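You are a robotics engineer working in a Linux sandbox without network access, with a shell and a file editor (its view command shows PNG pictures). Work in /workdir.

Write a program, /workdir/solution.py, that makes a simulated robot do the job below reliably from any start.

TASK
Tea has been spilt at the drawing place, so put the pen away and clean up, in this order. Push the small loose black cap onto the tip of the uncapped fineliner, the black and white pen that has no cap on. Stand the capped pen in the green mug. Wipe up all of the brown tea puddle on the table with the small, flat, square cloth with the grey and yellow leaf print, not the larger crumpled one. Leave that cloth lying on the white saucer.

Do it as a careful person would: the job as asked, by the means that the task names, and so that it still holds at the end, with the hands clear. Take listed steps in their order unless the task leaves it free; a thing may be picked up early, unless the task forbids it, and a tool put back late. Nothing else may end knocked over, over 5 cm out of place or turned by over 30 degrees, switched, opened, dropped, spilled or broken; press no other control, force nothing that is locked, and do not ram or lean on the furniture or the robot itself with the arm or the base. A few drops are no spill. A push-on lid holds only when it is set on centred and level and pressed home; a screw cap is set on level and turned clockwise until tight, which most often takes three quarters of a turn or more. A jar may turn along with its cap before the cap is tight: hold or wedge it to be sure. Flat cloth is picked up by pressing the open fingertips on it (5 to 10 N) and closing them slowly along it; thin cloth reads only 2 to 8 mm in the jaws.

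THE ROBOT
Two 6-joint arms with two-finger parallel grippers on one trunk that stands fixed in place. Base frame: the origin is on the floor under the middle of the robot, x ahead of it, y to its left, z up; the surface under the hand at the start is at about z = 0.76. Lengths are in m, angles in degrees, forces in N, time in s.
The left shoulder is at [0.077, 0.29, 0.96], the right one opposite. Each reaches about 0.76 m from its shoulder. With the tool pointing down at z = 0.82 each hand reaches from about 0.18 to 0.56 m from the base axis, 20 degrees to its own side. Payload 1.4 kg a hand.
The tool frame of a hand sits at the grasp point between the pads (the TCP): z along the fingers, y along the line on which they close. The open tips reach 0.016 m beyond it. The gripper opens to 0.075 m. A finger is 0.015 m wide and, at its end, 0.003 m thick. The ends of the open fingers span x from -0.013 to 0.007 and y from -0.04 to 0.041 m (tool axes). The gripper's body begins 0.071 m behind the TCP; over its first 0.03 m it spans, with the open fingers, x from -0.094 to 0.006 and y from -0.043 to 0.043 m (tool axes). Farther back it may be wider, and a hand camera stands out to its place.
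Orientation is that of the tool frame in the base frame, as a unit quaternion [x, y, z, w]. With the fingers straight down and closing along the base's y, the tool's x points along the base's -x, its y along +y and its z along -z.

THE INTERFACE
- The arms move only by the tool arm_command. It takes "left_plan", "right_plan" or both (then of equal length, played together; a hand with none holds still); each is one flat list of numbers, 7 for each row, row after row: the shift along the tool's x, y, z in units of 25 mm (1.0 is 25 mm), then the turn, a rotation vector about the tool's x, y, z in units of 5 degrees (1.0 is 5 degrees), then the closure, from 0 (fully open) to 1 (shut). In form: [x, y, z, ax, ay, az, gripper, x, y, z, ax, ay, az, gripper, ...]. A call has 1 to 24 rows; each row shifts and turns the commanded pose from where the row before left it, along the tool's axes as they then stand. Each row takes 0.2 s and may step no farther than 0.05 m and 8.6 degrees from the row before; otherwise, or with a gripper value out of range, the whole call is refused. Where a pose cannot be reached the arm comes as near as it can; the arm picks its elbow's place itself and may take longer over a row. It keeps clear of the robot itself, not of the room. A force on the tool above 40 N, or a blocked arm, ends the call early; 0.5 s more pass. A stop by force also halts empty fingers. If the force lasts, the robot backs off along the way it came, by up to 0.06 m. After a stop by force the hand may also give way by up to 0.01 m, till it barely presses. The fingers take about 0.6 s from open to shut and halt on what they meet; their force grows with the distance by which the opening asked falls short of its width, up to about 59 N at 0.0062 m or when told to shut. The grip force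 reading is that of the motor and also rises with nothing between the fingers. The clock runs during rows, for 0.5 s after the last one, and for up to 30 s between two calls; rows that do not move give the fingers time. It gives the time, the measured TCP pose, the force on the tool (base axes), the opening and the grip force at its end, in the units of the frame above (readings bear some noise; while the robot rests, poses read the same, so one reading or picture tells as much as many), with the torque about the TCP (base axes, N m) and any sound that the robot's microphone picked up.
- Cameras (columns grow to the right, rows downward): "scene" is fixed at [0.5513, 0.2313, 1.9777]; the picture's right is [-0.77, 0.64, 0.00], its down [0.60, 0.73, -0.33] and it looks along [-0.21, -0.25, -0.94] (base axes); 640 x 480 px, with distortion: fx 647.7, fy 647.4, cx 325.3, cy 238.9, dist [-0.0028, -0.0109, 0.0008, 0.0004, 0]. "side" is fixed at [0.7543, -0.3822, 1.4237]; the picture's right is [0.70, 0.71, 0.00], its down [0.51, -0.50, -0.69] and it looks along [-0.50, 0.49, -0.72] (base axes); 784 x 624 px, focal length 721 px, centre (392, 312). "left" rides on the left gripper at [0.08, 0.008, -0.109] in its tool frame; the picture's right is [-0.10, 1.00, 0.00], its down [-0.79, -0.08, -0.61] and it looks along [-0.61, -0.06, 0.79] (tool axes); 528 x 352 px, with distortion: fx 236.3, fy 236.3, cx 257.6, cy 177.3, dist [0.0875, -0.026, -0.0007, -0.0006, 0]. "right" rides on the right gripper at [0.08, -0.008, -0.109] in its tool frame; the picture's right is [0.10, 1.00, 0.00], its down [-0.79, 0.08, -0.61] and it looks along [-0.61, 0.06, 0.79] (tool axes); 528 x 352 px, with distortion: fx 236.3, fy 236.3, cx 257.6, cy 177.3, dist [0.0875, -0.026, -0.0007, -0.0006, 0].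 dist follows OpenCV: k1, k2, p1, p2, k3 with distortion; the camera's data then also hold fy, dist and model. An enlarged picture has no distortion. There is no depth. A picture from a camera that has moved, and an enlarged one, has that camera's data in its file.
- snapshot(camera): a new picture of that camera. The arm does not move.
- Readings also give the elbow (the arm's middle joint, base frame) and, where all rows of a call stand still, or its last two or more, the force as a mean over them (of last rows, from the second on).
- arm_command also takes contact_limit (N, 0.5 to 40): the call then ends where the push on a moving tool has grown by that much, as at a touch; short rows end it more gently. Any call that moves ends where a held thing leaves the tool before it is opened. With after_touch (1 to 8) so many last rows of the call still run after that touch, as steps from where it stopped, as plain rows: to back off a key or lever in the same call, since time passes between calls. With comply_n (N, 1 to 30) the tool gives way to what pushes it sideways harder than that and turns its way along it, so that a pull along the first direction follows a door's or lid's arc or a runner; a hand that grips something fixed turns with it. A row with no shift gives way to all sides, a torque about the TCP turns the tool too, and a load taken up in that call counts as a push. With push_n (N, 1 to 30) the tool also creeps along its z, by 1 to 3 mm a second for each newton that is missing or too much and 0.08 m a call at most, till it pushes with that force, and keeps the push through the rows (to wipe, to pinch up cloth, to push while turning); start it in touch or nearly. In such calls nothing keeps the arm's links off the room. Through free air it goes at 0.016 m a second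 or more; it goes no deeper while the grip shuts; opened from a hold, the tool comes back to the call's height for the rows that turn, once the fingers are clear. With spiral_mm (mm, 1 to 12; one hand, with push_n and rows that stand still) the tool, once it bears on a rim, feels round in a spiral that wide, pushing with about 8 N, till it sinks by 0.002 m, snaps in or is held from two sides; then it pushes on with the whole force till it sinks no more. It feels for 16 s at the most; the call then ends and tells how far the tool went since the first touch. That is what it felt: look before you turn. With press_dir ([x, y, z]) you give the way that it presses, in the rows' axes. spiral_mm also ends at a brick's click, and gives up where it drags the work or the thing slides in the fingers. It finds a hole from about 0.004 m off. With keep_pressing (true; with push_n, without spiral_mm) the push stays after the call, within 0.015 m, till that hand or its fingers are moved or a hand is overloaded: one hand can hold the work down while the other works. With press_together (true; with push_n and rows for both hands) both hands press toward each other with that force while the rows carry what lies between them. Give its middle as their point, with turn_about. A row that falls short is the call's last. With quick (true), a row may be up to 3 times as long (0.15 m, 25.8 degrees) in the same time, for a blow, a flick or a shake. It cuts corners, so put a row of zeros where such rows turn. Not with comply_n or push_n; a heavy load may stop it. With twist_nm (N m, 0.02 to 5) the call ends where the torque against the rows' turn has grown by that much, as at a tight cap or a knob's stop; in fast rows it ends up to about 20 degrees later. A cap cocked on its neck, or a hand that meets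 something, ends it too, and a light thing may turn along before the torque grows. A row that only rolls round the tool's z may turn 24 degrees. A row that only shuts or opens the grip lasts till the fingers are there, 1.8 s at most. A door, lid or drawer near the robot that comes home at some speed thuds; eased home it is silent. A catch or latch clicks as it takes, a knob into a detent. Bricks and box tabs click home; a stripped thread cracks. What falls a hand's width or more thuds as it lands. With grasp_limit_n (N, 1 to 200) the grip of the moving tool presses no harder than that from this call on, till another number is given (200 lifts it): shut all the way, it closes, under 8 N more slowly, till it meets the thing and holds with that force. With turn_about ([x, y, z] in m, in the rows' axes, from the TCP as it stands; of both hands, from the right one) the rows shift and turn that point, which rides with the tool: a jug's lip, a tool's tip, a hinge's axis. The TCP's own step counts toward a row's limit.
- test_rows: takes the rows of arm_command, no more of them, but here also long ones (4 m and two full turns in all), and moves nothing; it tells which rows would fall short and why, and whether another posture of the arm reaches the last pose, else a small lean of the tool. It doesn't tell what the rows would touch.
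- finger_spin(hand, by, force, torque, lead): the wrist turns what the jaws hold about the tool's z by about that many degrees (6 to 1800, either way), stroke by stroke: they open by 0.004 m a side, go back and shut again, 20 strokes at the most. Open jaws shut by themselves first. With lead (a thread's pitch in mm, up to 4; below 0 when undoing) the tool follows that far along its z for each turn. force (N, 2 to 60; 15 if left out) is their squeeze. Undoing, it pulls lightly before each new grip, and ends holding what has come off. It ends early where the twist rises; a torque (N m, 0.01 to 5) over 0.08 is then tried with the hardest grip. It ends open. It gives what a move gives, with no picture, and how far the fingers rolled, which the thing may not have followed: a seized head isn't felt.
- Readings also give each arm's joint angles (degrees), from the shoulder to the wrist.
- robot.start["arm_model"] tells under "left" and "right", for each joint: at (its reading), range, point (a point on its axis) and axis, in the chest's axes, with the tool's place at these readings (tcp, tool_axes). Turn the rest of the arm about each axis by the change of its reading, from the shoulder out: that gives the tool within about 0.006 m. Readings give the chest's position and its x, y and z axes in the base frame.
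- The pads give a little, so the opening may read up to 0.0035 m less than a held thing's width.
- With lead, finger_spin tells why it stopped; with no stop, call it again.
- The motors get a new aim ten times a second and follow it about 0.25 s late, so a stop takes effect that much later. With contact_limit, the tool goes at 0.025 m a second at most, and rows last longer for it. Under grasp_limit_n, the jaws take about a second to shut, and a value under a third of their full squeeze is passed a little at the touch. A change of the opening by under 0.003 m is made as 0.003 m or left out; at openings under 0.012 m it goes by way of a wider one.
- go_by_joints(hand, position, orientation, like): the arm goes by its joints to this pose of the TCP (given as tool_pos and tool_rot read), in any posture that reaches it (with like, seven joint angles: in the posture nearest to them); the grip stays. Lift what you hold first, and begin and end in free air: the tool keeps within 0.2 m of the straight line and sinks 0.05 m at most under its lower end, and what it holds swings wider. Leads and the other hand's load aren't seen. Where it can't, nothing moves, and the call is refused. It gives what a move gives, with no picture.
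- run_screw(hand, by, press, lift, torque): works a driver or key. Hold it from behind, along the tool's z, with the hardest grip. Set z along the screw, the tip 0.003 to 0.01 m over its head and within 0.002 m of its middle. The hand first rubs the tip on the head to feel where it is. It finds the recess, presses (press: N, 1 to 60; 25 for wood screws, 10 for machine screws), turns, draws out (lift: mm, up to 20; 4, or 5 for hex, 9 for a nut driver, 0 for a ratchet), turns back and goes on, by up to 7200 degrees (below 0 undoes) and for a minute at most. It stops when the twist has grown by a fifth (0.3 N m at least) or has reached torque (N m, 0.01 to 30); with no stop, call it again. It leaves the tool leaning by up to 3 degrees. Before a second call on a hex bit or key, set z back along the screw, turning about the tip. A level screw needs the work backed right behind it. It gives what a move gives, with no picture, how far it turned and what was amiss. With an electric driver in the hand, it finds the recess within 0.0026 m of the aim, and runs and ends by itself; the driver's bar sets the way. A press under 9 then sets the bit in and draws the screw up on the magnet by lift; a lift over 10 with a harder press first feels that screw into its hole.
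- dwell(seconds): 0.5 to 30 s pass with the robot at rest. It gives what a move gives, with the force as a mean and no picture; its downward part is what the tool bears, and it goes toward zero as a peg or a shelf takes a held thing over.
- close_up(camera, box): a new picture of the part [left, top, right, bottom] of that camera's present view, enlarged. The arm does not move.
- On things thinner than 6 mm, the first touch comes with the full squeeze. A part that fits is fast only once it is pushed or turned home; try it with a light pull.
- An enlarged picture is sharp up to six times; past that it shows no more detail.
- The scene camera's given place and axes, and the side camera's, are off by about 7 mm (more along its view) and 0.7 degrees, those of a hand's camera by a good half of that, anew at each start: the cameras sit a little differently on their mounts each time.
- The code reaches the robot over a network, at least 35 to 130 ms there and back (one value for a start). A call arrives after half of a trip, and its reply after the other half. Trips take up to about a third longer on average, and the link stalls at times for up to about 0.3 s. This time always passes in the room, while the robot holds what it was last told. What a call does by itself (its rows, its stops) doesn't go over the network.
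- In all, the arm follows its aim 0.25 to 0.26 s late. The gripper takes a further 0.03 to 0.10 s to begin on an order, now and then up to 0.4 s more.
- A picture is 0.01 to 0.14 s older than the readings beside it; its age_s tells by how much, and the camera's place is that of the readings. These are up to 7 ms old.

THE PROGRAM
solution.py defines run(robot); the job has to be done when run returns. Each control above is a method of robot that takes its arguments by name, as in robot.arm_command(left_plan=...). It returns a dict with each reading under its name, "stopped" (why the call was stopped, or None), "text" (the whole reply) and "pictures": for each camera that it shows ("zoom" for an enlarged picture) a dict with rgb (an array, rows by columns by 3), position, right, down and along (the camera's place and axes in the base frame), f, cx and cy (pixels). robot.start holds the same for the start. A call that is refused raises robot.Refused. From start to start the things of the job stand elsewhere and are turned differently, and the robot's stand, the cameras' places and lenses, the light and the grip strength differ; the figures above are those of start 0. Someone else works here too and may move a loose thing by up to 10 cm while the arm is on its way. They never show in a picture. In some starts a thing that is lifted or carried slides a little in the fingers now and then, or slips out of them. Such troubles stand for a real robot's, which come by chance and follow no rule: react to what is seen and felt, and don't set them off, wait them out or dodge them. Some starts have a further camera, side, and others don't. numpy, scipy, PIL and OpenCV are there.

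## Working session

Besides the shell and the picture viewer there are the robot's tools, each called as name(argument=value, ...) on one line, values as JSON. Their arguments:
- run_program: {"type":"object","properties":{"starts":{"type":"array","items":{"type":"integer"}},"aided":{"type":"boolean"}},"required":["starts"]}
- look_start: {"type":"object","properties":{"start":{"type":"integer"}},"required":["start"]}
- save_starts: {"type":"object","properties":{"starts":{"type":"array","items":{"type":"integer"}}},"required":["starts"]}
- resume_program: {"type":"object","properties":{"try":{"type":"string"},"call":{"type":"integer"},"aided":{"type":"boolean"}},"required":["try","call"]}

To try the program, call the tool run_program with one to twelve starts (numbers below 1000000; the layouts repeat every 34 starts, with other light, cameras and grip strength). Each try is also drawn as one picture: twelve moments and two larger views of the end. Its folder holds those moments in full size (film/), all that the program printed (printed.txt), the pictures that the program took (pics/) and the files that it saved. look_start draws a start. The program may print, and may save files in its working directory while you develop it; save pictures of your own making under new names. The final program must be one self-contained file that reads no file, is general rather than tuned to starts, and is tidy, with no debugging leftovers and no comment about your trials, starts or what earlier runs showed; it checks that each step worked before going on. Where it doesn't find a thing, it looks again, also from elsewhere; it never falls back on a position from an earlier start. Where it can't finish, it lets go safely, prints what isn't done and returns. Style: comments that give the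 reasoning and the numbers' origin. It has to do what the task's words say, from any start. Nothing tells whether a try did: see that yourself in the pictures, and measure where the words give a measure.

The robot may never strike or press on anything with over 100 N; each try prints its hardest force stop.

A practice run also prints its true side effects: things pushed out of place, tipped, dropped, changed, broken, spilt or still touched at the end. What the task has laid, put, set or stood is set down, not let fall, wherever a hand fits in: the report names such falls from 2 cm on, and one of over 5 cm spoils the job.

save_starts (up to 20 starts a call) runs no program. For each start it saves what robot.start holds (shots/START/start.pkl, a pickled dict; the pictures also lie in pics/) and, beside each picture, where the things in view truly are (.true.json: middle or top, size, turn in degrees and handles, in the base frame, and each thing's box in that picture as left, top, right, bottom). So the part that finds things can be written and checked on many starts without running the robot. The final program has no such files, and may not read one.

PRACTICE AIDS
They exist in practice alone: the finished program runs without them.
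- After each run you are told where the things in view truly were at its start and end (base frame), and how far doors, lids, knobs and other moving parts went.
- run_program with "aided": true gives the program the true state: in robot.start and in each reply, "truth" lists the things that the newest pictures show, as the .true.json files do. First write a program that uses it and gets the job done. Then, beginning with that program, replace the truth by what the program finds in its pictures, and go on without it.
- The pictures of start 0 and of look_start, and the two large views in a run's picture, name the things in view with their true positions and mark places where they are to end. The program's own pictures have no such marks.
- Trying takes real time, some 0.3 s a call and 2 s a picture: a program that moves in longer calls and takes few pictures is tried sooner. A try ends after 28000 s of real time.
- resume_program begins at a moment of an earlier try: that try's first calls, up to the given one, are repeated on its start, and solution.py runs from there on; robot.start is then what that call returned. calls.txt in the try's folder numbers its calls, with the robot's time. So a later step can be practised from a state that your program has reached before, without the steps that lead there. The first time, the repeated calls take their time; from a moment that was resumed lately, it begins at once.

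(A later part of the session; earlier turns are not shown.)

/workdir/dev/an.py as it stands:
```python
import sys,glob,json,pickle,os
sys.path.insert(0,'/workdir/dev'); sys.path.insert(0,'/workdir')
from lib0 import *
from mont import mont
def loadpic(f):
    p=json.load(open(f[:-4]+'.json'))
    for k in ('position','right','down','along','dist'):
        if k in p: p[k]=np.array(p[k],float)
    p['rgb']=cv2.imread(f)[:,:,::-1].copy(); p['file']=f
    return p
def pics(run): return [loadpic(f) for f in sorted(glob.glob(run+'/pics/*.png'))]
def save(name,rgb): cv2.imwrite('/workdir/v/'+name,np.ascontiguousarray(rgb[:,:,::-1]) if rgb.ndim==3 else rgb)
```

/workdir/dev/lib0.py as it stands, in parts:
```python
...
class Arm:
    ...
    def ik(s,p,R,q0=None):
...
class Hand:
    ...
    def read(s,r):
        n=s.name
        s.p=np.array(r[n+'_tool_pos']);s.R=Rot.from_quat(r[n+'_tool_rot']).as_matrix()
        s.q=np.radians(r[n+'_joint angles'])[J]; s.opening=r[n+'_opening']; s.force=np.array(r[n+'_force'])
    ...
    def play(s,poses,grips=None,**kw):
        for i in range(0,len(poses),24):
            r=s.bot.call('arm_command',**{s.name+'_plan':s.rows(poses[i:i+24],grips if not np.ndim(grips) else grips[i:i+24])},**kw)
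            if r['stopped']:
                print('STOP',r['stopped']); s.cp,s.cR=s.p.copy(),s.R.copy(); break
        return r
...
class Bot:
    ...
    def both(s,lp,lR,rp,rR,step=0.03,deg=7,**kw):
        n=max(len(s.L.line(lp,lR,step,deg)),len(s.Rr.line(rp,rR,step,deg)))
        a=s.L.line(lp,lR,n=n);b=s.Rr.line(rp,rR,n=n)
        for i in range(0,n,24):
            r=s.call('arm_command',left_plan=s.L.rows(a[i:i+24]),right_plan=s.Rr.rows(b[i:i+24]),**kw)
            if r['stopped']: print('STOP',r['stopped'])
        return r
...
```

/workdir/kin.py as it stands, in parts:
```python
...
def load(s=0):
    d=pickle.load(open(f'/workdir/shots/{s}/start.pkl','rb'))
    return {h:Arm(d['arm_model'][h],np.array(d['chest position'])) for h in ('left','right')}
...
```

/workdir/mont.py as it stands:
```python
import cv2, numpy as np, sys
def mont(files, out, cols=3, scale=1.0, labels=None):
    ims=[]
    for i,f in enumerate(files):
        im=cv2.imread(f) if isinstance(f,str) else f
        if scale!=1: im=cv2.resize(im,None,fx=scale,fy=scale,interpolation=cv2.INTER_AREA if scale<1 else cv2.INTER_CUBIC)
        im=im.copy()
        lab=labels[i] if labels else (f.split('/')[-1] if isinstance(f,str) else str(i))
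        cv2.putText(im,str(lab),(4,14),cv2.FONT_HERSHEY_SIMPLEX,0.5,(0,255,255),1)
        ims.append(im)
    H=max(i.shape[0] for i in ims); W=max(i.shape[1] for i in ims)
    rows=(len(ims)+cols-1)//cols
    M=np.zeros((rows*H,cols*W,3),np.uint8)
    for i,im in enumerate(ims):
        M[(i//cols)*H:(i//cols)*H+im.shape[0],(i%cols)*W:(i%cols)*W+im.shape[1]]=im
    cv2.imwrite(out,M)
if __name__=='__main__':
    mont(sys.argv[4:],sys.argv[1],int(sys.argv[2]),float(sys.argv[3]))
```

View /workdir/start0/pics/000_scene.png

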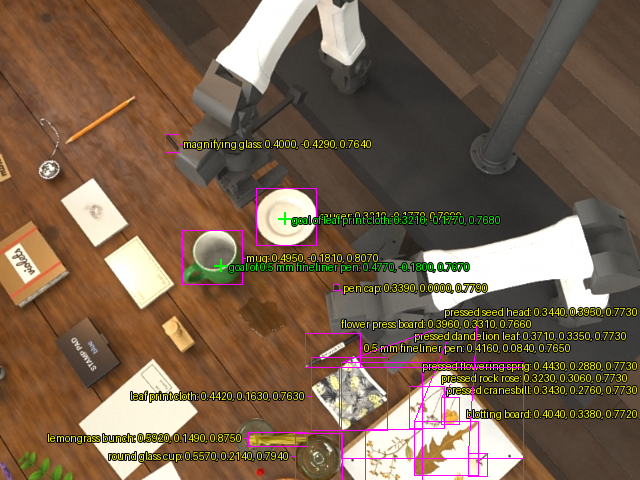

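View /workdir/start0/pics/000_side.png

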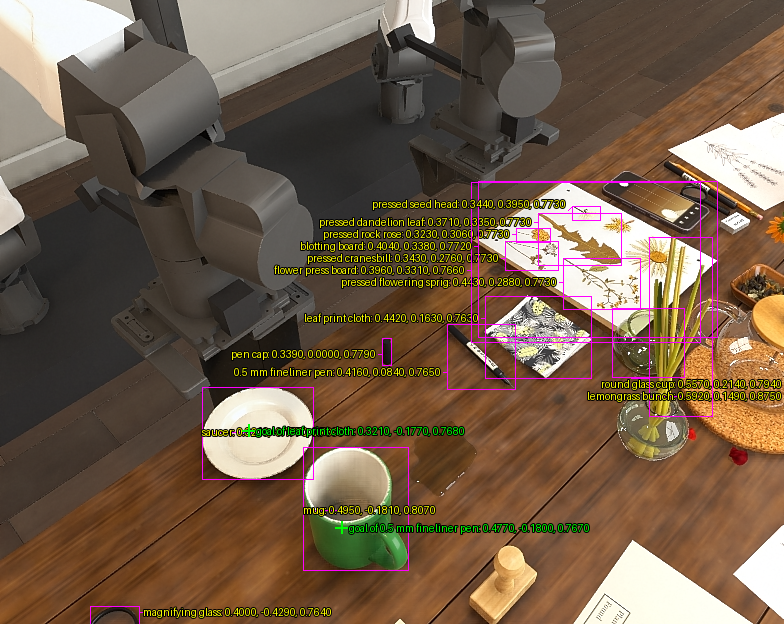

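```bash
cd /workdir && cat dev/search.py kin.py; python3 -c "
import pickle,numpy as np
d=pickle.load(open('shots/0/start.pkl','rb'))
print(d.keys()); print(d['arm_model']); print(d['text'][:3000])
"; cat shots/0/pics/*left.true.json | head -c 3500
```

```text
from an import *
def rots(v):
    return Rot.from_rotvec(v.reshape(-1,3)).as_matrix().reshape(v.shape[:-1]+(3,3))
class BArm(Arm):
    def bfk(s,q):
        n=len(q);R=np.tile(np.eye(3),(n,1,1));t=np.zeros((n,3));P=[];A=[]
        for i in range(6):
            P.append(R@s.pt[i]+t);A.append(R@s.ax[i])
            Ri=rots((q[:,i]-s.at[i])[:,None]*s.ax[i])
            t=np.einsum('nij,nj->ni',R,s.pt[i]-Ri@s.pt[i])+t;R=R@Ri
        return R@s.tcp+t,R@s.R,np.stack(P,1),np.stack(A,1)
    def bik(s,p,R,q0):
        q=np.tile(q0,(len(p),1)).astype(float)
        for it in range(25):
            pp,RR,P,A=s.bfk(q)
            e=np.c_[p-pp,0.2*Rot.from_matrix(R@RR.transpose(0,2,1)).as_rotvec()]
            Jm=np.concatenate([np.cross(A,pp[:,None]-P),0.2*A],2).transpose(0,2,1)
            dq=np.einsum('nji,nj->ni',Jm,np.linalg.solve(Jm@Jm.transpose(0,2,1)+1e-5*np.eye(6),e[...,None])[...,0])
            dq*=np.minimum(1,0.5/(np.abs(dq).max(1,keepdims=True)+1e-9))
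            q=np.clip(q+dq,s.rng[:,0],s.rng[:,1])
        return q,np.linalg.norm(e,axis=1)
HS=np.array([(-.012,0,-.012,.018),(-.025,0,-.035,.028),(-.06,0,-.05,.025)]+[(x,y,-.07,.022) for x in(-.08,-.045,-.01) for y in(-.028,0,.028)]+[(-.043,0,-.11,.033),(-.043,0,-.15,.035),(.02,0,-.12,.01),(.05,0,-.12,.012),(.08,0,-.12,.02)])
def spheres(arm,q):
    p,R,P,A=arm.bfk(q)
    C=p[:,None]+np.einsum('nij,kj->nki',R,HS[:,:3])
    ex=[P[:,4],(P[:,4]+P[:,3])/2]+[P[:,3]+(P[:,2]-P[:,3])*t for t in np.linspace(0,1,6)]
    return np.concatenate([C,np.stack(ex,1)],1),np.r_[HS[:,3],[.045]*8]
def frame(d,ref):
    e=ref-d*(ref*d).sum(-1,keepdims=True);e/=np.linalg.norm(e,axis=-1,keepdims=True)
    return np.stack([d,e,np.cross(d,e)],-1)
if __name__=='__main__':
  st=pickle.load(open('shots/0/start.pkl','rb'));ch=np.array(st['chest position'])
  AL,AR=BArm(st['arm_model']['left'],ch),BArm(st['arm_model']['right'],ch)
  al,tau=np.radians(float(sys.argv[1])),np.radians(float(sys.argv[2])); Z=float(sys.argv[3])
  pd=np.array([-np.cos(al),0,np.sin(al)]);ptip=np.array([-.003,0,.01])+0.07*pd
  cd=np.array([np.sin(tau),0,np.cos(tau)]);cm=np.array([-.001,0,.012])+0.018*cd
  G=np.array([(x,y,Z,ps,be) for x in(.37,.41) for y in(-.02,.04) for ps in range(-170,-60,15) for be in range(0,91,15)])
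  ps,be=np.radians(G[:,3]),np.radians(np.minimum(G[:,4],88))
  a=np.c_[np.cos(ps)*np.cos(be),np.sin(ps)*np.cos(be),np.sin(be)]
  hor=np.c_[-np.sin(ps),np.cos(ps),0*ps]
  def cands(arm,d,pt,sign,rolls):
    out=[]
    for r in rolls:
        y=np.einsum('nij,nj->ni',rots(a*np.radians(r)),hor*sign)
        R=frame(a*sign,y)@frame(d,np.array([0,1.,0])).T
        p=G[:,:3]-R@pt
        q,e=arm.bik(p,R,arm.at)
        marg=np.degrees(np.minimum(q-arm.rng[:,0],arm.rng[:,1]-q))[:,:].min(1)
        C,rad=spheres(arm,q)
        clear=(C[...,2]-rad).min(1)-0.76
        pl=np.linalg.norm(np.maximum(np.abs(C-[0.06,0,0.84])-[0.125,0.5,0.033],0),axis=2)-rad
        out.append(dict(ok=(e<1e-3)&(marg>8)&(clear>0.025)&(pl.min(1)>0.02),C=C,rad=rad,R=R,p=p,q=q,clear=clear,r=r,marg=marg))
    return out
  Ls=cands(AL,pd,ptip,1,range(-60,61,20));Rs=cands(AR,cd,cm,-1,range(-140,141,20))
  def vis(c,cam,ts):
    m=np.full(len(G),9.)
    for t in ts:
        X=G[:,:3]+a*t;d=cam-X;d/=np.linalg.norm(d,axis=1,keepdims=True)
        w=c['C'][:,1:]-X[:,None];l=np.maximum((w*d[:,None]).sum(2),0)
        m=np.minimum(m,(np.linalg.norm(w-l[...,None]*d[:,None],axis=2)-c['rad'][1:]).min(1))
    return m
  for s in (0,2,5,11,15,26,30,25):
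    cam=pickle.load(open(f'shots/{s}/start.pkl','rb'))['pictures']['scene']['position']
    best=[]
    vl=[vis(l,cam,(0.012,-0.04)) for l in Ls];vr=[vis(r,cam,(0.012,-0.04)) for r in Rs]
    for l,v1 in zip(Ls,vl):
      for r,v2 in zip(Rs,vr):
        ok=l['ok']&r['ok']
        if not ok.any():continue
        hh=(np.linalg.norm(l['C'][:,:,None]-r['C'][:,None],axis=3)-l['rad'][:,None]-r['rad']).min((1,2))
        rc=r['p']+r['R']@[.08,-.008,-.109];d1=G[:,:3]-rc;d2=G[:,:3]-cam
        n1=np.cross(d1,a);n2=np.cross(d2,a);n1/=np.linalg.norm(n1,axis=1,keepdims=True);s2=np.linalg.norm(n2,axis=1)/np.linalg.norm(d2,axis=1);n2/=np.linalg.norm(n2,axis=1,keepdims=True)
        ang=np.degrees(np.arccos(np.abs((n1*n2).sum(1))));dip=np.degrees(np.arcsin(-d1[:,2]/np.linalg.norm(d1,axis=1)))
        sc=np.minimum(np.minimum(v1,v2),0.02)/0.02*2+np.minimum(ang,60)/60+np.minimum(dip,30)/30+np.minimum(s2,0.8)-abs(l['r'])/200
        for i in np.where(ok&(hh>0.02))[0]: best.append((sc[i],G[i],l['r'],r['r'],v1[i],v2[i],ang[i],dip[i],hh[i],l['clear'][i],r['clear'][i],np.degrees(l['q'][i]).round(),np.degrees(r['q'][i]).round()))
    best.sort(key=lambda b:-b[0])
    print(s,cam.round(2),len(best))
    for b in best[:2]: print('   %.2f %s lr %d rr %d vis %.3f %.3f ang %.0f dip %.0f hh %.3f clr %.3f %.3f'%b[:11],b[11],b[12])
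import numpy as np, pickle
from scipy.spatial.transform import Rotation as Rot
from scipy.optimize import least_squares
J=[0,1,3,4,5,6]
class Arm:
    def __init__(s,m,chest):
        s.at=np.radians(m['at'])[J]; s.rng=np.radians(m['range'])[J]
        s.pt=np.array(m['point'])[J]+chest; s.ax=np.array(m['axis'])[J]; s.ax/=np.linalg.norm(s.ax,axis=1)[:,None]
        s.tcp=np.array(m['tcp'])+chest; s.R=Rot.from_matrix(np.array(m['tool_axes']).T).as_matrix()
    def fk(s,q,full=False):
        R=np.eye(3);t=np.zeros(3);P=[];A=[]
        for i in range(6):
            P.append(R@s.pt[i]+t);A.append(R@s.ax[i])
            Ri=Rot.from_rotvec(s.ax[i]*(q[i]-s.at[i])).as_matrix()
            t=R@(s.pt[i]-Ri@s.pt[i])+t; R=R@Ri
        if full: return R@s.tcp+t,R@s.R,np.array(P),np.array(A)
        return R@s.tcp+t,R@s.R
    def ik(s,p,R,q0=None):
        q=np.array(s.at if q0 is None else q0,float)
        for it in range(60):
            pp,RR,P,A=s.fk(q,True)
            e=np.r_[p-pp,0.2*Rot.from_matrix(R@RR.T).as_rotvec()]
            if np.linalg.norm(e)<1e-5:break
            Jm=np.vstack([np.cross(A,pp-P).T,0.2*A.T])
            dq=Jm.T@np.linalg.solve(Jm@Jm.T+1e-5*np.eye(6),e)
            dq*=min(1,0.4/np.abs(dq).max())
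            q=np.clip(q+dq,s.rng[:,0],s.rng[:,1])
        return q,np.linalg.norm(e)
def load(s=0):
    d=pickle.load(open(f'/workdir/shots/{s}/start.pkl','rb'))
    return {h:Arm(d['arm_model'][h],np.array(d['chest position'])) for h in ('left','right')}
def down(yaw,tilt=0,tdir=None):
    R=Rot.from_euler('z',yaw,degrees=True).as_matrix()@np.diag([-1.,1,-1])
    if tdir is None: tdir=yaw
    a=np.radians(tdir); ax=np.array([np.sin(a),-np.cos(a),0])
    return Rot.from_rotvec(ax*np.radians(tilt)).as_matrix()@R
if __name__=='__main__':
    A=load()
    a=A['right']
    for z in (0.776,0.8,0.85,0.9,0.95,1.0):
        out=[]
        for tilt in (-20,-10,0,10,20,30,45,60,90):
            ok=[]
            q=None
            for r in np.arange(0.1,0.8,0.01):
                q1,e=a.ik(np.array([0.06+r,-0.3,z]),down(0,tilt))
                if e<1e-3: ok.append(r)
            out.append(f'{tilt}:{min(ok):.2f}-{max(ok):.2f}' if ok else f'{tilt}:none')
        print(z,out)
dict_keys(['stopped', 'text', 'time', 'left_tool_pos', 'left_tool_rot', 'left_force', 'left_wrist_torque', 'left_opening', 'left_finger_force', 'left_joint angles', 'left_elbow', 'right_tool_pos', 'right_tool_rot', 'right_force', 'right_wrist_torque', 'right_opening', 'right_finger_force', 'right_joint angles', 'right_elbow', 'chest position', 'chest axes', 'pictures', 'arm_model'])
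{'left': {'at': [30.04, 13.81, 0.0, 93.86, 72.0, 90.29, 29.91], 'range': [[-148.0, 173.0], [-88.0, 118.0], [0.0, 0.0], [2.0, 175.0], [-88.0, 88.0], [2.0, 178.0], [-118.0, 118.0]], 'point': [[0.06, 0.3, -0.0409], [0.0773, 0.29, 0.0], [0.0773, 0.29, 0.0], [0.1319, 0.2584, 0.2564], [0.3497, 0.1324, 0.2392], [0.3843, 0.1124, 0.1654], [0.3503, 0.1323, 0.1299]], 'axis': [[0.0, 0.0, -1.0], [0.5007, 0.8656, 0.0], [0.0, 0.0, 0.0], [0.5007, 0.8656, 0.0], [0.5007, 0.8656, 0.0], [0.8656, -0.5007, 0.0056], [-0.0075, -0.0016, 1.0]], 'slides': [False, False, False, False, False, False, False], 'tcp': [0.3073, 0.1326, -0.0015], 'tool_axes': [[-1.0, 0.0024, -0.0075], [0.0024, 1.0, 0.0017], [0.0075, 0.0016, -1.0]]}, 'right': {'at': [15.37, 12.36, 0.0, 95.93, 72.41, 90.34, 15.32], 'range': [[-148.0, 173.0], [-88.0, 118.0], [0.0, 0.0], [2.0, 175.0], [-88.0, 88.0], [2.0, 178.0], [-118.0, 118.0]], 'point': [[0.06, -0.3, -0.0409], [0.0793, -0.2947, 0.0], [0.0793, -0.2947, 0.0], [0.1337, -0.2797, 0.2579], [0.3762, -0.213, 0.238], [0.4134, -0.2028, 0.1635], [0.375, -0.2136, 0.1287]], 'axis': [[0.0, 0.0, 1.0], [-0.2651, 0.9642, 0.0], [0.0, 0.0, 0.0], [-0.2651, 0.9642, 0.0], [-0.2651, 0.9642, 0.0], [-0.9642, -0.2651, 0.0121], [-0.0101, -0.009, -0.9999]], 'slides': [False, False, False, False, False, False, False], 'tcp': [0.3297, -0.2148, -0.0019], 'tool_axes': [[-1.0, -0.0009, 0.0101], [-0.001, 1.0, -0.009], [-0.0101, -0.009, -0.9999]]}}
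time: 0.0
left_tool_pos: [0.3073, 0.1324, 0.9584]
left_tool_rot: [0.001, 1.0, 0.001, 0.004]
left_force: [-1.4, -0.1, 0.1]
left_wrist_torque: [0.0, 0.0, -0.03]
left_opening: 0.075
left_finger_force: 0.0
left_joint angles: [30.0, 13.8, 0.0, 93.9, 72.0, 90.3, 29.9]
left_elbow: [0.132, 0.2579, 1.2159]
right_tool_pos: [0.3296, -0.2148, 0.9582]
right_tool_rot: [-0.001, 1.0, -0.004, -0.005]
right_force: [-0.1, -0.9, -0.7]
right_wrist_torque: [0.0, 0.0, 0.05]
right_opening: 0.075
right_finger_force: 0.0
right_joint angles: [15.4, 12.4, 0.0, 95.9, 72.4, 90.3, 15.3]
right_elbow: [0.134, -0.2799, 1.218]
chest position: [-0.0001, -0.0, 0.9599]
chest axes: [[1.0, 0.0, 0.0], [0.0, 1.0, 0.0], [0.0, 0.0, 1.0]]
{"time_s": 0.0, "things": [{"name": "0.5 mm fineliner pen", "centre": [0.416, 0.084, 0.765], "size": [0.01, 0.01, 0.12], "yaw": -99.0, "tilt": 90, "foot_top_z": [0.76, 0.77], "box": [220, 119, 229, 187]}, {"name": "mug", "top": [0.477, -0.18, 0.767], "size": [0.051, 0.051], "yaw": -2.0}, {"name": "leaf print cloth", "centre": [0.442, 0.163, 0.763], "corners": [[0.493, 0.204, 0.762], [0.397, 0.215, 0.762], [0.394, 0.117, 0.767], [0.49, 0.113, 0.768]], "top_z": 0.768, "own_corners": [[0.397, 0.215, 0.762], [0.392, 0.205, 0.766], [0.488, 0.206, 0.766], [0.493, 0.204, 0.762]], "lies_open": 0.55, "box": [244, 136, 313, 195]}, {"name": "saucer", "centre": [0.321, -0.177, 0.769], "size": [0.12, 0.12, 0.018], "yaw": -165.0, "tilt": 0, "foot_top_z": [0.76, 0.778], "box": [-18, 66, 53, 157]}, {"name": "mug", "centre": [0.495, -0.181, 0.807], "size": [0.116, 0.078, 0.095], "yaw": -2.0, "tilt": 0, "foot_top_z": [0.76, 0.855], "handles": [[0.548, -0.183, 0.815]], "box": [-8, 185, 98, 269]}, {"name": "pen cap", "centre": [0.339, 0.0, 0.779], "size": [0.01, 0.012, 0.038], "yaw": -90.0, "tilt": 0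, "foot_top_z": [0.76, 0.798], "box": [136, 109, 156, 129]}, {"name": "pressed cranesbill", "centre": [0.343, 0.276, 0.773], "size": [0.055, 0.075, 0.001], "yaw": -90.0, "tilt": 0, "foot_top_z": [0.772, 0.774], "box": [342, 63, 392, 127]}, {"name": "pressed rock rose", "centre": [0.323, 0.306, 0.773], "size": [0.031, 0.047, 0.001], "yaw": -90.0, "tilt": 0, "foot_top_z": [0.772, 0.774], "box": [386, 54, 413, 97]}, {"name": "pressed flowering sprig", "centre": [0.443, 0.288, 0.773], "size": [0.084, 0.119, 0.001], "yaw": -90.0, "tilt": 0, "foot_top_z": [0.772, 0.774], "box": [339, 126, 388, 192]}, {"name": "pressed dandelion leaf", "centre": [0.371, 0.335, 0.773], "size": [0.048, 0.145, 0.001], "yaw": -90.0, "tilt": 0, "foot_top_z": [0.772, 0.773], "box": [386, 48, 447, 160]}, {"name": "magnifying glass", "centre": [0.4, -0.429, 0.764], "size": [0.104, 0.046, 0.008], "yaw": -90.0, "tilt": 0, "foot_top_z": [0.76, 0.768]}, {"name": "flower press board", "centre": [0.396, 0.331, 0.766], "size": [0.2, 0.252, 0.011], "yaw": -91.0, "tilt": 0, "foot_top_z": [0.76, 0.771], "box": [321, 4, 533, 191]}, {"name": "blotting board", "centre": [0.404, 0.338, 0.772], "size": [0.201, 0.254, 0.001], "yaw": -90.0, "tilt": 0, "foot_top_z": [0.771, 0.772], "box": [328, 12, 533, 204]}, {"name": "round glass cup", "centre": [0.557, 0.214, 0.794], "size": [0.08, 0.08, 0.068], "yaw": -48.0, "tilt": 0, "foot_top_z": [0.76, 0.828], "box": [289, 205, 323, 254]}, {"name": "pressed seed head", "centre": [0.344, 0.395, 0.773], "size": [0.04, 0.04, 0.001], "yaw": -90.0, "tilt": 0, "foot_top_z": [0.772, 0.774], "box": [455, 66, 485, 101]}, {"name": "lemongrass bunch", "centre": [0.592, 0.149, 0.875], "size": [0.075, 0.081, 0.224], "yaw": -90.0, "tilt": 1, "foot_top_z": [0.763, 0.988], "box": [258, 266, 271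, 277]}]}
```

```bash
cd /workdir && df -h . | tail -1; ls runs/006_start0 runs/006_start0/pics | head -120 | tr '\n' ' '; cat dev/e1.py; python3 - <<'E'
import sys; sys.path.insert(0,'dev')
from an import *
ims=[]
for s in range(12):
  for h in ('left','right'):
    im=cv2.imread(f'shots/{s}/pics/000_{h}.png') if os.path.exists(f'shots/{s}/pics/000_{h}.png') else cv2.imread(glob.glob(f'shots/{s}/pics/*{h}.png')[0])
    ims.append(im[110:250,130:400])
mont(ims,'v/a.png',6,1.0)
E
```

```text
/dev/vda        252G  1.7G   80G   3% /
runs/006_start0: calls.txt film film.png log.pkl pics printed.txt solution.py  runs/006_start0/pics: 000_left.json 000_left.png 000_right.json 000_right.png 000_scene.json 000_scene.png 000_side.json 000_side.png 002_scene.json 002_scene.png 003_zoom.json 003_zoom.png 007_right.json 007_right.png 009_right.json 009_right.png 011_right.json 011_right.png 016_right.json 016_right.png 020_right.json 020_right.png 025_right.json 025_right.png 027_right.json 027_right.png 029_right.json 029_right.png 033_left.json 033_left.png 035_left.json 035_left.png 036_zoom.json 036_zoom.png 038_left.json 038_left.png 040_zoom.json 040_zoom.png 041_side.json 041_side.png def run(robot):
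    b=Bot(robot); L,R=b.L,b.Rr
    b.both([0.2,0.52,0.97],down(45),[0.2,-0.52,0.97],down(-45),step=0.04)
    p=b.snap('scene')
    T=lambda n:np.array(b.T(n)['centre'])
    cap=T('pen cap');pen=T('0.5 mm fineliner pen')
    U=np.array([proj(p,[x,y,0.76]) for x in (0.25,0.62) for y in (-0.2,0.3)])
    c=(U.max(0)+U.min(0))/2; w=max((U.max(0)-U.min(0))/[640,480])/2
    b.zoom('scene',[max(0,c[0]-640*w),max(0,c[1]-480*w),min(640,c[0]+640*w),min(480,c[1]+480*w)])
    yaw=np.degrees(np.arctan2(cap[1]+0.3,cap[0]-0.06))
    R.move([0.3,-0.2,0.95],down(yaw,10),step=0.04)
    for z in (0.90,0.83):
        R.move([cap[0],cap[1],z],down(yaw,20)); b.snap('right')
    rng=np.random.default_rng(0)
    p0,R0=R.cp.copy(),R.cR.copy()
    for i in range(10):
        R.move(p0+rng.normal(size=3)*[0.01,0.01,0.004],R0@rv(rng.normal(size=3)*0.03))
        if i%3==0: b.snap('right')
    R.move([cap[0],cap[1],0.86],down(yaw,0)); b.snap('right')
    R.move([0.3,-0.25,0.95],down(10,0)); b.snap('right')
    L.move([0.3,0.25,0.95],down(-9),step=0.04)
    for z in (0.88,0.81):
        L.move([pen[0],pen[1],z],down(-9,0)); b.snap('left')
    b.zoom('left',[264-100,177-80,264+100,177+53])
    L.setgrip(1); b.snap('left'); b.zoom('left',[264-100,177-80,264+100,177+53])
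    b.snap('side')
    b.save()
```

View /workdir/v/a.png

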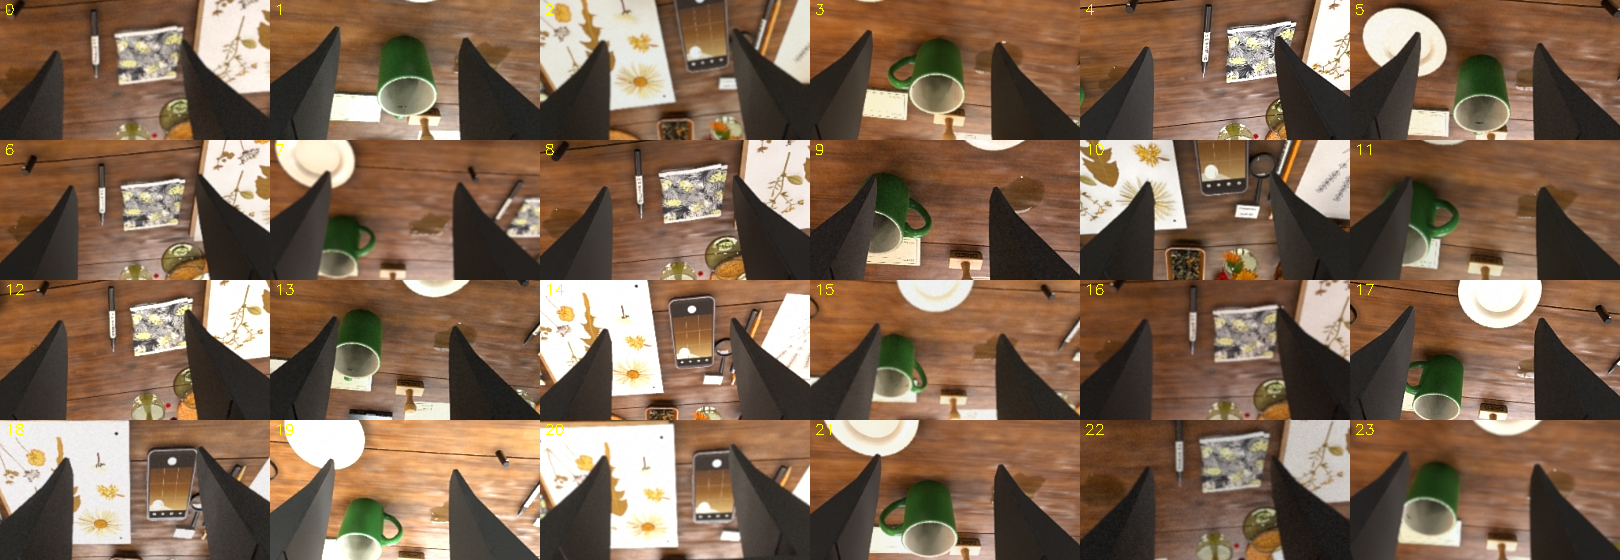

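```bash
cd /workdir && python3 mont.py v/b.png 3 1.0 runs/006_start{0,1,12}/pics/036_zoom.png runs/006_start{0,1,12}/pics/040_zoom.png runs/006_start{0,1,12}/pics/009_right.png
```

```text
[ WARN:0@0.033] global loadsave.cpp:275 findDecoder imread_('runs/006_start12/pics/040_zoom.png'): can't open/read file: check file path/integrity
Traceback (most recent call last):
  File "/workdir/mont.py", line 18, in <module>
    mont(sys.argv[4:],sys.argv[1],int(sys.argv[2]),float(sys.argv[3]))
    ~~~~^^^^^^^^^^^^^^^^^^^^^^^^^^^^^^^^^^^^^^^^^^^^^^^^^^^^^^^^^^^^^^
  File "/workdir/mont.py", line 7, in mont
    im=im.copy()
       ^^^^^^^
AttributeError: 'NoneType' object has no attribute 'copy'
```

```bash
cd /workdir && python3 - <<'E'
import sys; sys.path.insert(0,'dev')
from an import *
import json
for f in ['runs/006_start0/pics/036_zoom.json','runs/006_start0/pics/035_left.json','runs/006_start0/pics/003_zoom.json','runs/006_start0/pics/002_scene.json']: print(open(f).read().replace('\n','').replace('  ',''))
log=pickle.load(open('runs/006_start0/log.pkl','rb'))
st=pickle.load(open('shots/0/start.pkl','rb'))
A=Arm(st['arm_model']['right'],np.array(st['chest position']))
for e in log:
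    if e['name']=='arm_command' and 'right_plan' in e['kw']:
        r=e['r']; q=np.radians(r['right_joint angles'])[J]
        qr,_=A.ik(np.array(r['right_tool_pos']),Rot.from_quat(r['right_tool_rot']).as_matrix(),q)
        qc,_=A.ik(*e['cmd']['right'],q)
        print(e['n'],np.degrees(qc-qr).round(2),np.degrees(qr-q).round(2),r['right_force'])
print(log[3]['r']['text'])
print({k:type(v) for k,v in st['pictures']['left'].items()})
E
ls runs/006_start12/pics | tr '\n' ' '; python3 mont.py v/b.png 3 1.0 runs/006_start{0,1}/pics/036_zoom.png runs/006_start{0,1}/pics/040_zoom.png runs/006_start{0,1}/pics/009_right.png
```

```text
{"position": [0.3395, 0.104, 0.9254], "right": [0.2501, 0.9681, -0.012], "down": [0.7624, -0.1893, 0.6189], "along": [0.5968, -0.164, -0.7855], "f": 633.0, "cx": 247.2, "cy": 213.1, "age_s": 0.046}
{"position": [0.3396, 0.1038, 0.9257], "right": [0.2502, 0.9681, -0.0121], "down": [0.762, -0.1892, 0.6194], "along": [0.5973, -0.1643, -0.7851], "f": 236.3, "cx": 257.6, "cy": 177.3, "fy": 236.3, "dist": [0.0875, -0.026, -0.0007, -0.0006, 0], "model": "radial", "age_s": 0.036}
{"position": [0.5513, 0.2313, 1.9777], "right": [-0.7702, 0.6378, 0.0], "down": [0.6026, 0.7277, -0.3276], "along": [-0.2089, -0.2523, -0.9448], "f": 939.3, "cx": 335.8, "cy": 124.4, "age_s": 0.09}
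{"position": [0.5513, 0.2313, 1.9777], "right": [-0.7702, 0.6378, 0.0], "down": [0.6026, 0.7277, -0.3276], "along": [-0.2089, -0.2523, -0.9448], "f": 647.7, "cx": 325.3, "cy": 238.9, "fy": 647.4, "dist": [-0.0028, -0.0109, 0.0008, 0.0004, 0], "model": "radial", "age_s": 0.093}
1 [-0.61  0.55 -0.84  0.25 -0.16 -0.75] [-0.01 -0.   -0.01  0.05 -0.05  0.03] [-3.2, 5.0, -3.3]
4 [ 0.24  0.45 -0.69 -0.32  0.01 -0.38] [-0.09  0.08 -0.03  0.01 -0.04 -0.03] [-1.7, -2.0, -0.2]
5 [ 0.33  0.59 -0.47 -0.7   0.29  0.19] [-0.07 -0.03 -0.    0.01 -0.    0.09] [0.8, -0.7, -0.2]
7 [ 0.07  0.54  0.62 -0.74  0.19  0.15] [-0.01 -0.03 -0.06 -0.02 -0.    0.03] [-1.2, -0.6, 1.9]
9 [ 0.1  -0.41  0.64 -0.83  0.37  0.44] [-0.    0.06 -0.07 -0.    0.02  0.03] [0.5, 0.8, 0.6]
11 [-0.1   0.39 -0.25 -0.31 -0.15 -0.22] [-0.07  0.    0.04  0.01 -0.02 -0.05] [-0.6, 0.1, 1.0]
12 [ 0.36 -0.9   0.4  -0.08  0.46  0.52] [-0.02  0.06 -0.14  0.11 -0.06 -0.11] [4.2, 3.3, -1.5]
13 [ 0.02  0.3  -0.33  0.22  0.18  0.44] [ 0.03  0.09 -0.07  0.12  0.    0.02] [-4.2, -5.1, 0.1]
15 [-0.3   0.05  0.63 -0.25 -0.39 -0.18] [-0.01  0.04 -0.06  0.05 -0.05 -0.  ] [2.0, 3.3, 1.0]
16 [ 0.36 -1.14  0.39 -0.02  0.38  0.2 ] [ 0.01  0.11 -0.2   0.16  0.05  0.05] [-0.8, -2.2, -1.5]
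17 [ 0.22 -0.74  0.35 -0.42  0.38  0.37] [-0.03  0.03  0.01  0.03 -0.03 -0.1 ] [2.2, 1.1, -3.1]
19 [-0.37  0.39  0.11 -0.07 -0.19 -0.68] [ 0.    0.01 -0.04  0.01 -0.   -0.04] [-5.0, -5.7, 1.1]
20 [-0.41  0.    0.35 -0.17 -0.52 -0.48] [ 0.03 -0.06  0.14 -0.13  0.01  0.06] [-0.1, 0.5, -0.5]
21 [ 0.13 -0.95  0.39 -0.03  0.44  0.21] [-0.01 -0.02  0.09 -0.06 -0.05 -0.1 ] [-0.6, -2.3, -0.2]
23 [-0.24  0.27 -0.1  -0.11 -0.41 -0.54] [-0.    0.09 -0.15  0.1   0.    0.03] [-7.5, -7.0, -0.7]
25 [-0.24 -0.5   0.15  0.34 -0.11 -0.37] [ 0.03  0.06 -0.06  0.02  0.01 -0.04] [3.7, 0.8, -1.6]
time: 6.5
left_tool_pos: [0.1979, 0.5191, 0.9698]
left_tool_rot: [-0.383, 0.924, 0.002, 0.002]
left_force: [-1.1, -3.2, -1.5]
left_wrist_torque: [0.04, -0.02, 0.01]
left_opening: 0.075
left_finger_force: 0.1
left_joint angles: [-55.9, 6.3, 0.0, 100.2, 73.2, 90.1, -10.9]
left_elbow: [0.0869, 0.34, 1.2221]
right_tool_pos: [0.296, -0.2026, 0.9489]
right_tool_rot: [-0.393, 0.916, 0.035, 0.075]
right_force: [-1.7, -2.0, -0.2]
right_wrist_torque: [0.01, 0.09, -0.05]
right_opening: 0.075
right_finger_force: 0.1
right_joint angles: [23.7, -2.5, 0.0, 113.1, 60.7, 86.1, -22.5]
right_elbow: [0.0679, -0.2961, 1.224]
right joints allow a turn about the tool's z of: [150.0, -100.0]
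chest position: [-0.0001, -0.0, 0.9599]
chest axes: [[1.0, 0.0, 0.0], [0.0, 1.0, 0.0], [0.0, 0.0, 1.0]]
{'position': <class 'numpy.ndarray'>, 'right': <class 'numpy.ndarray'>, 'down': <class 'numpy.ndarray'>, 'along': <class 'numpy.ndarray'>, 'f': <class 'float'>, 'cx': <class 'float'>, 'cy': <class 'float'>, 'fy': <class 'float'>, 'dist': <class 'numpy.ndarray'>, 'model': <class 'str'>, 'age_s': <class 'float'>, 'rgb': <class 'numpy.ndarray'>}
000_left.json 000_left.png 000_right.json 000_right.png 000_scene.json 000_scene.png 000_side.json 000_side.png 002_scene.json 002_scene.png 003_zoom.json 003_zoom.png 007_right.json 007_right.png 009_right.json 009_right.png 011_right.json 011_right.png 015_right.json 015_right.png 020_right.json 020_right.png 024_right.json 024_right.png 027_right.json 027_right.png 029_right.json 029_right.png 033_left.json 033_left.png 035_left.json 035_left.png 036_zoom.json 036_zoom.png 038_left.json 038_left.png 039_zoom.json 039_zoom.png 040_side.json 040_side.png 
```

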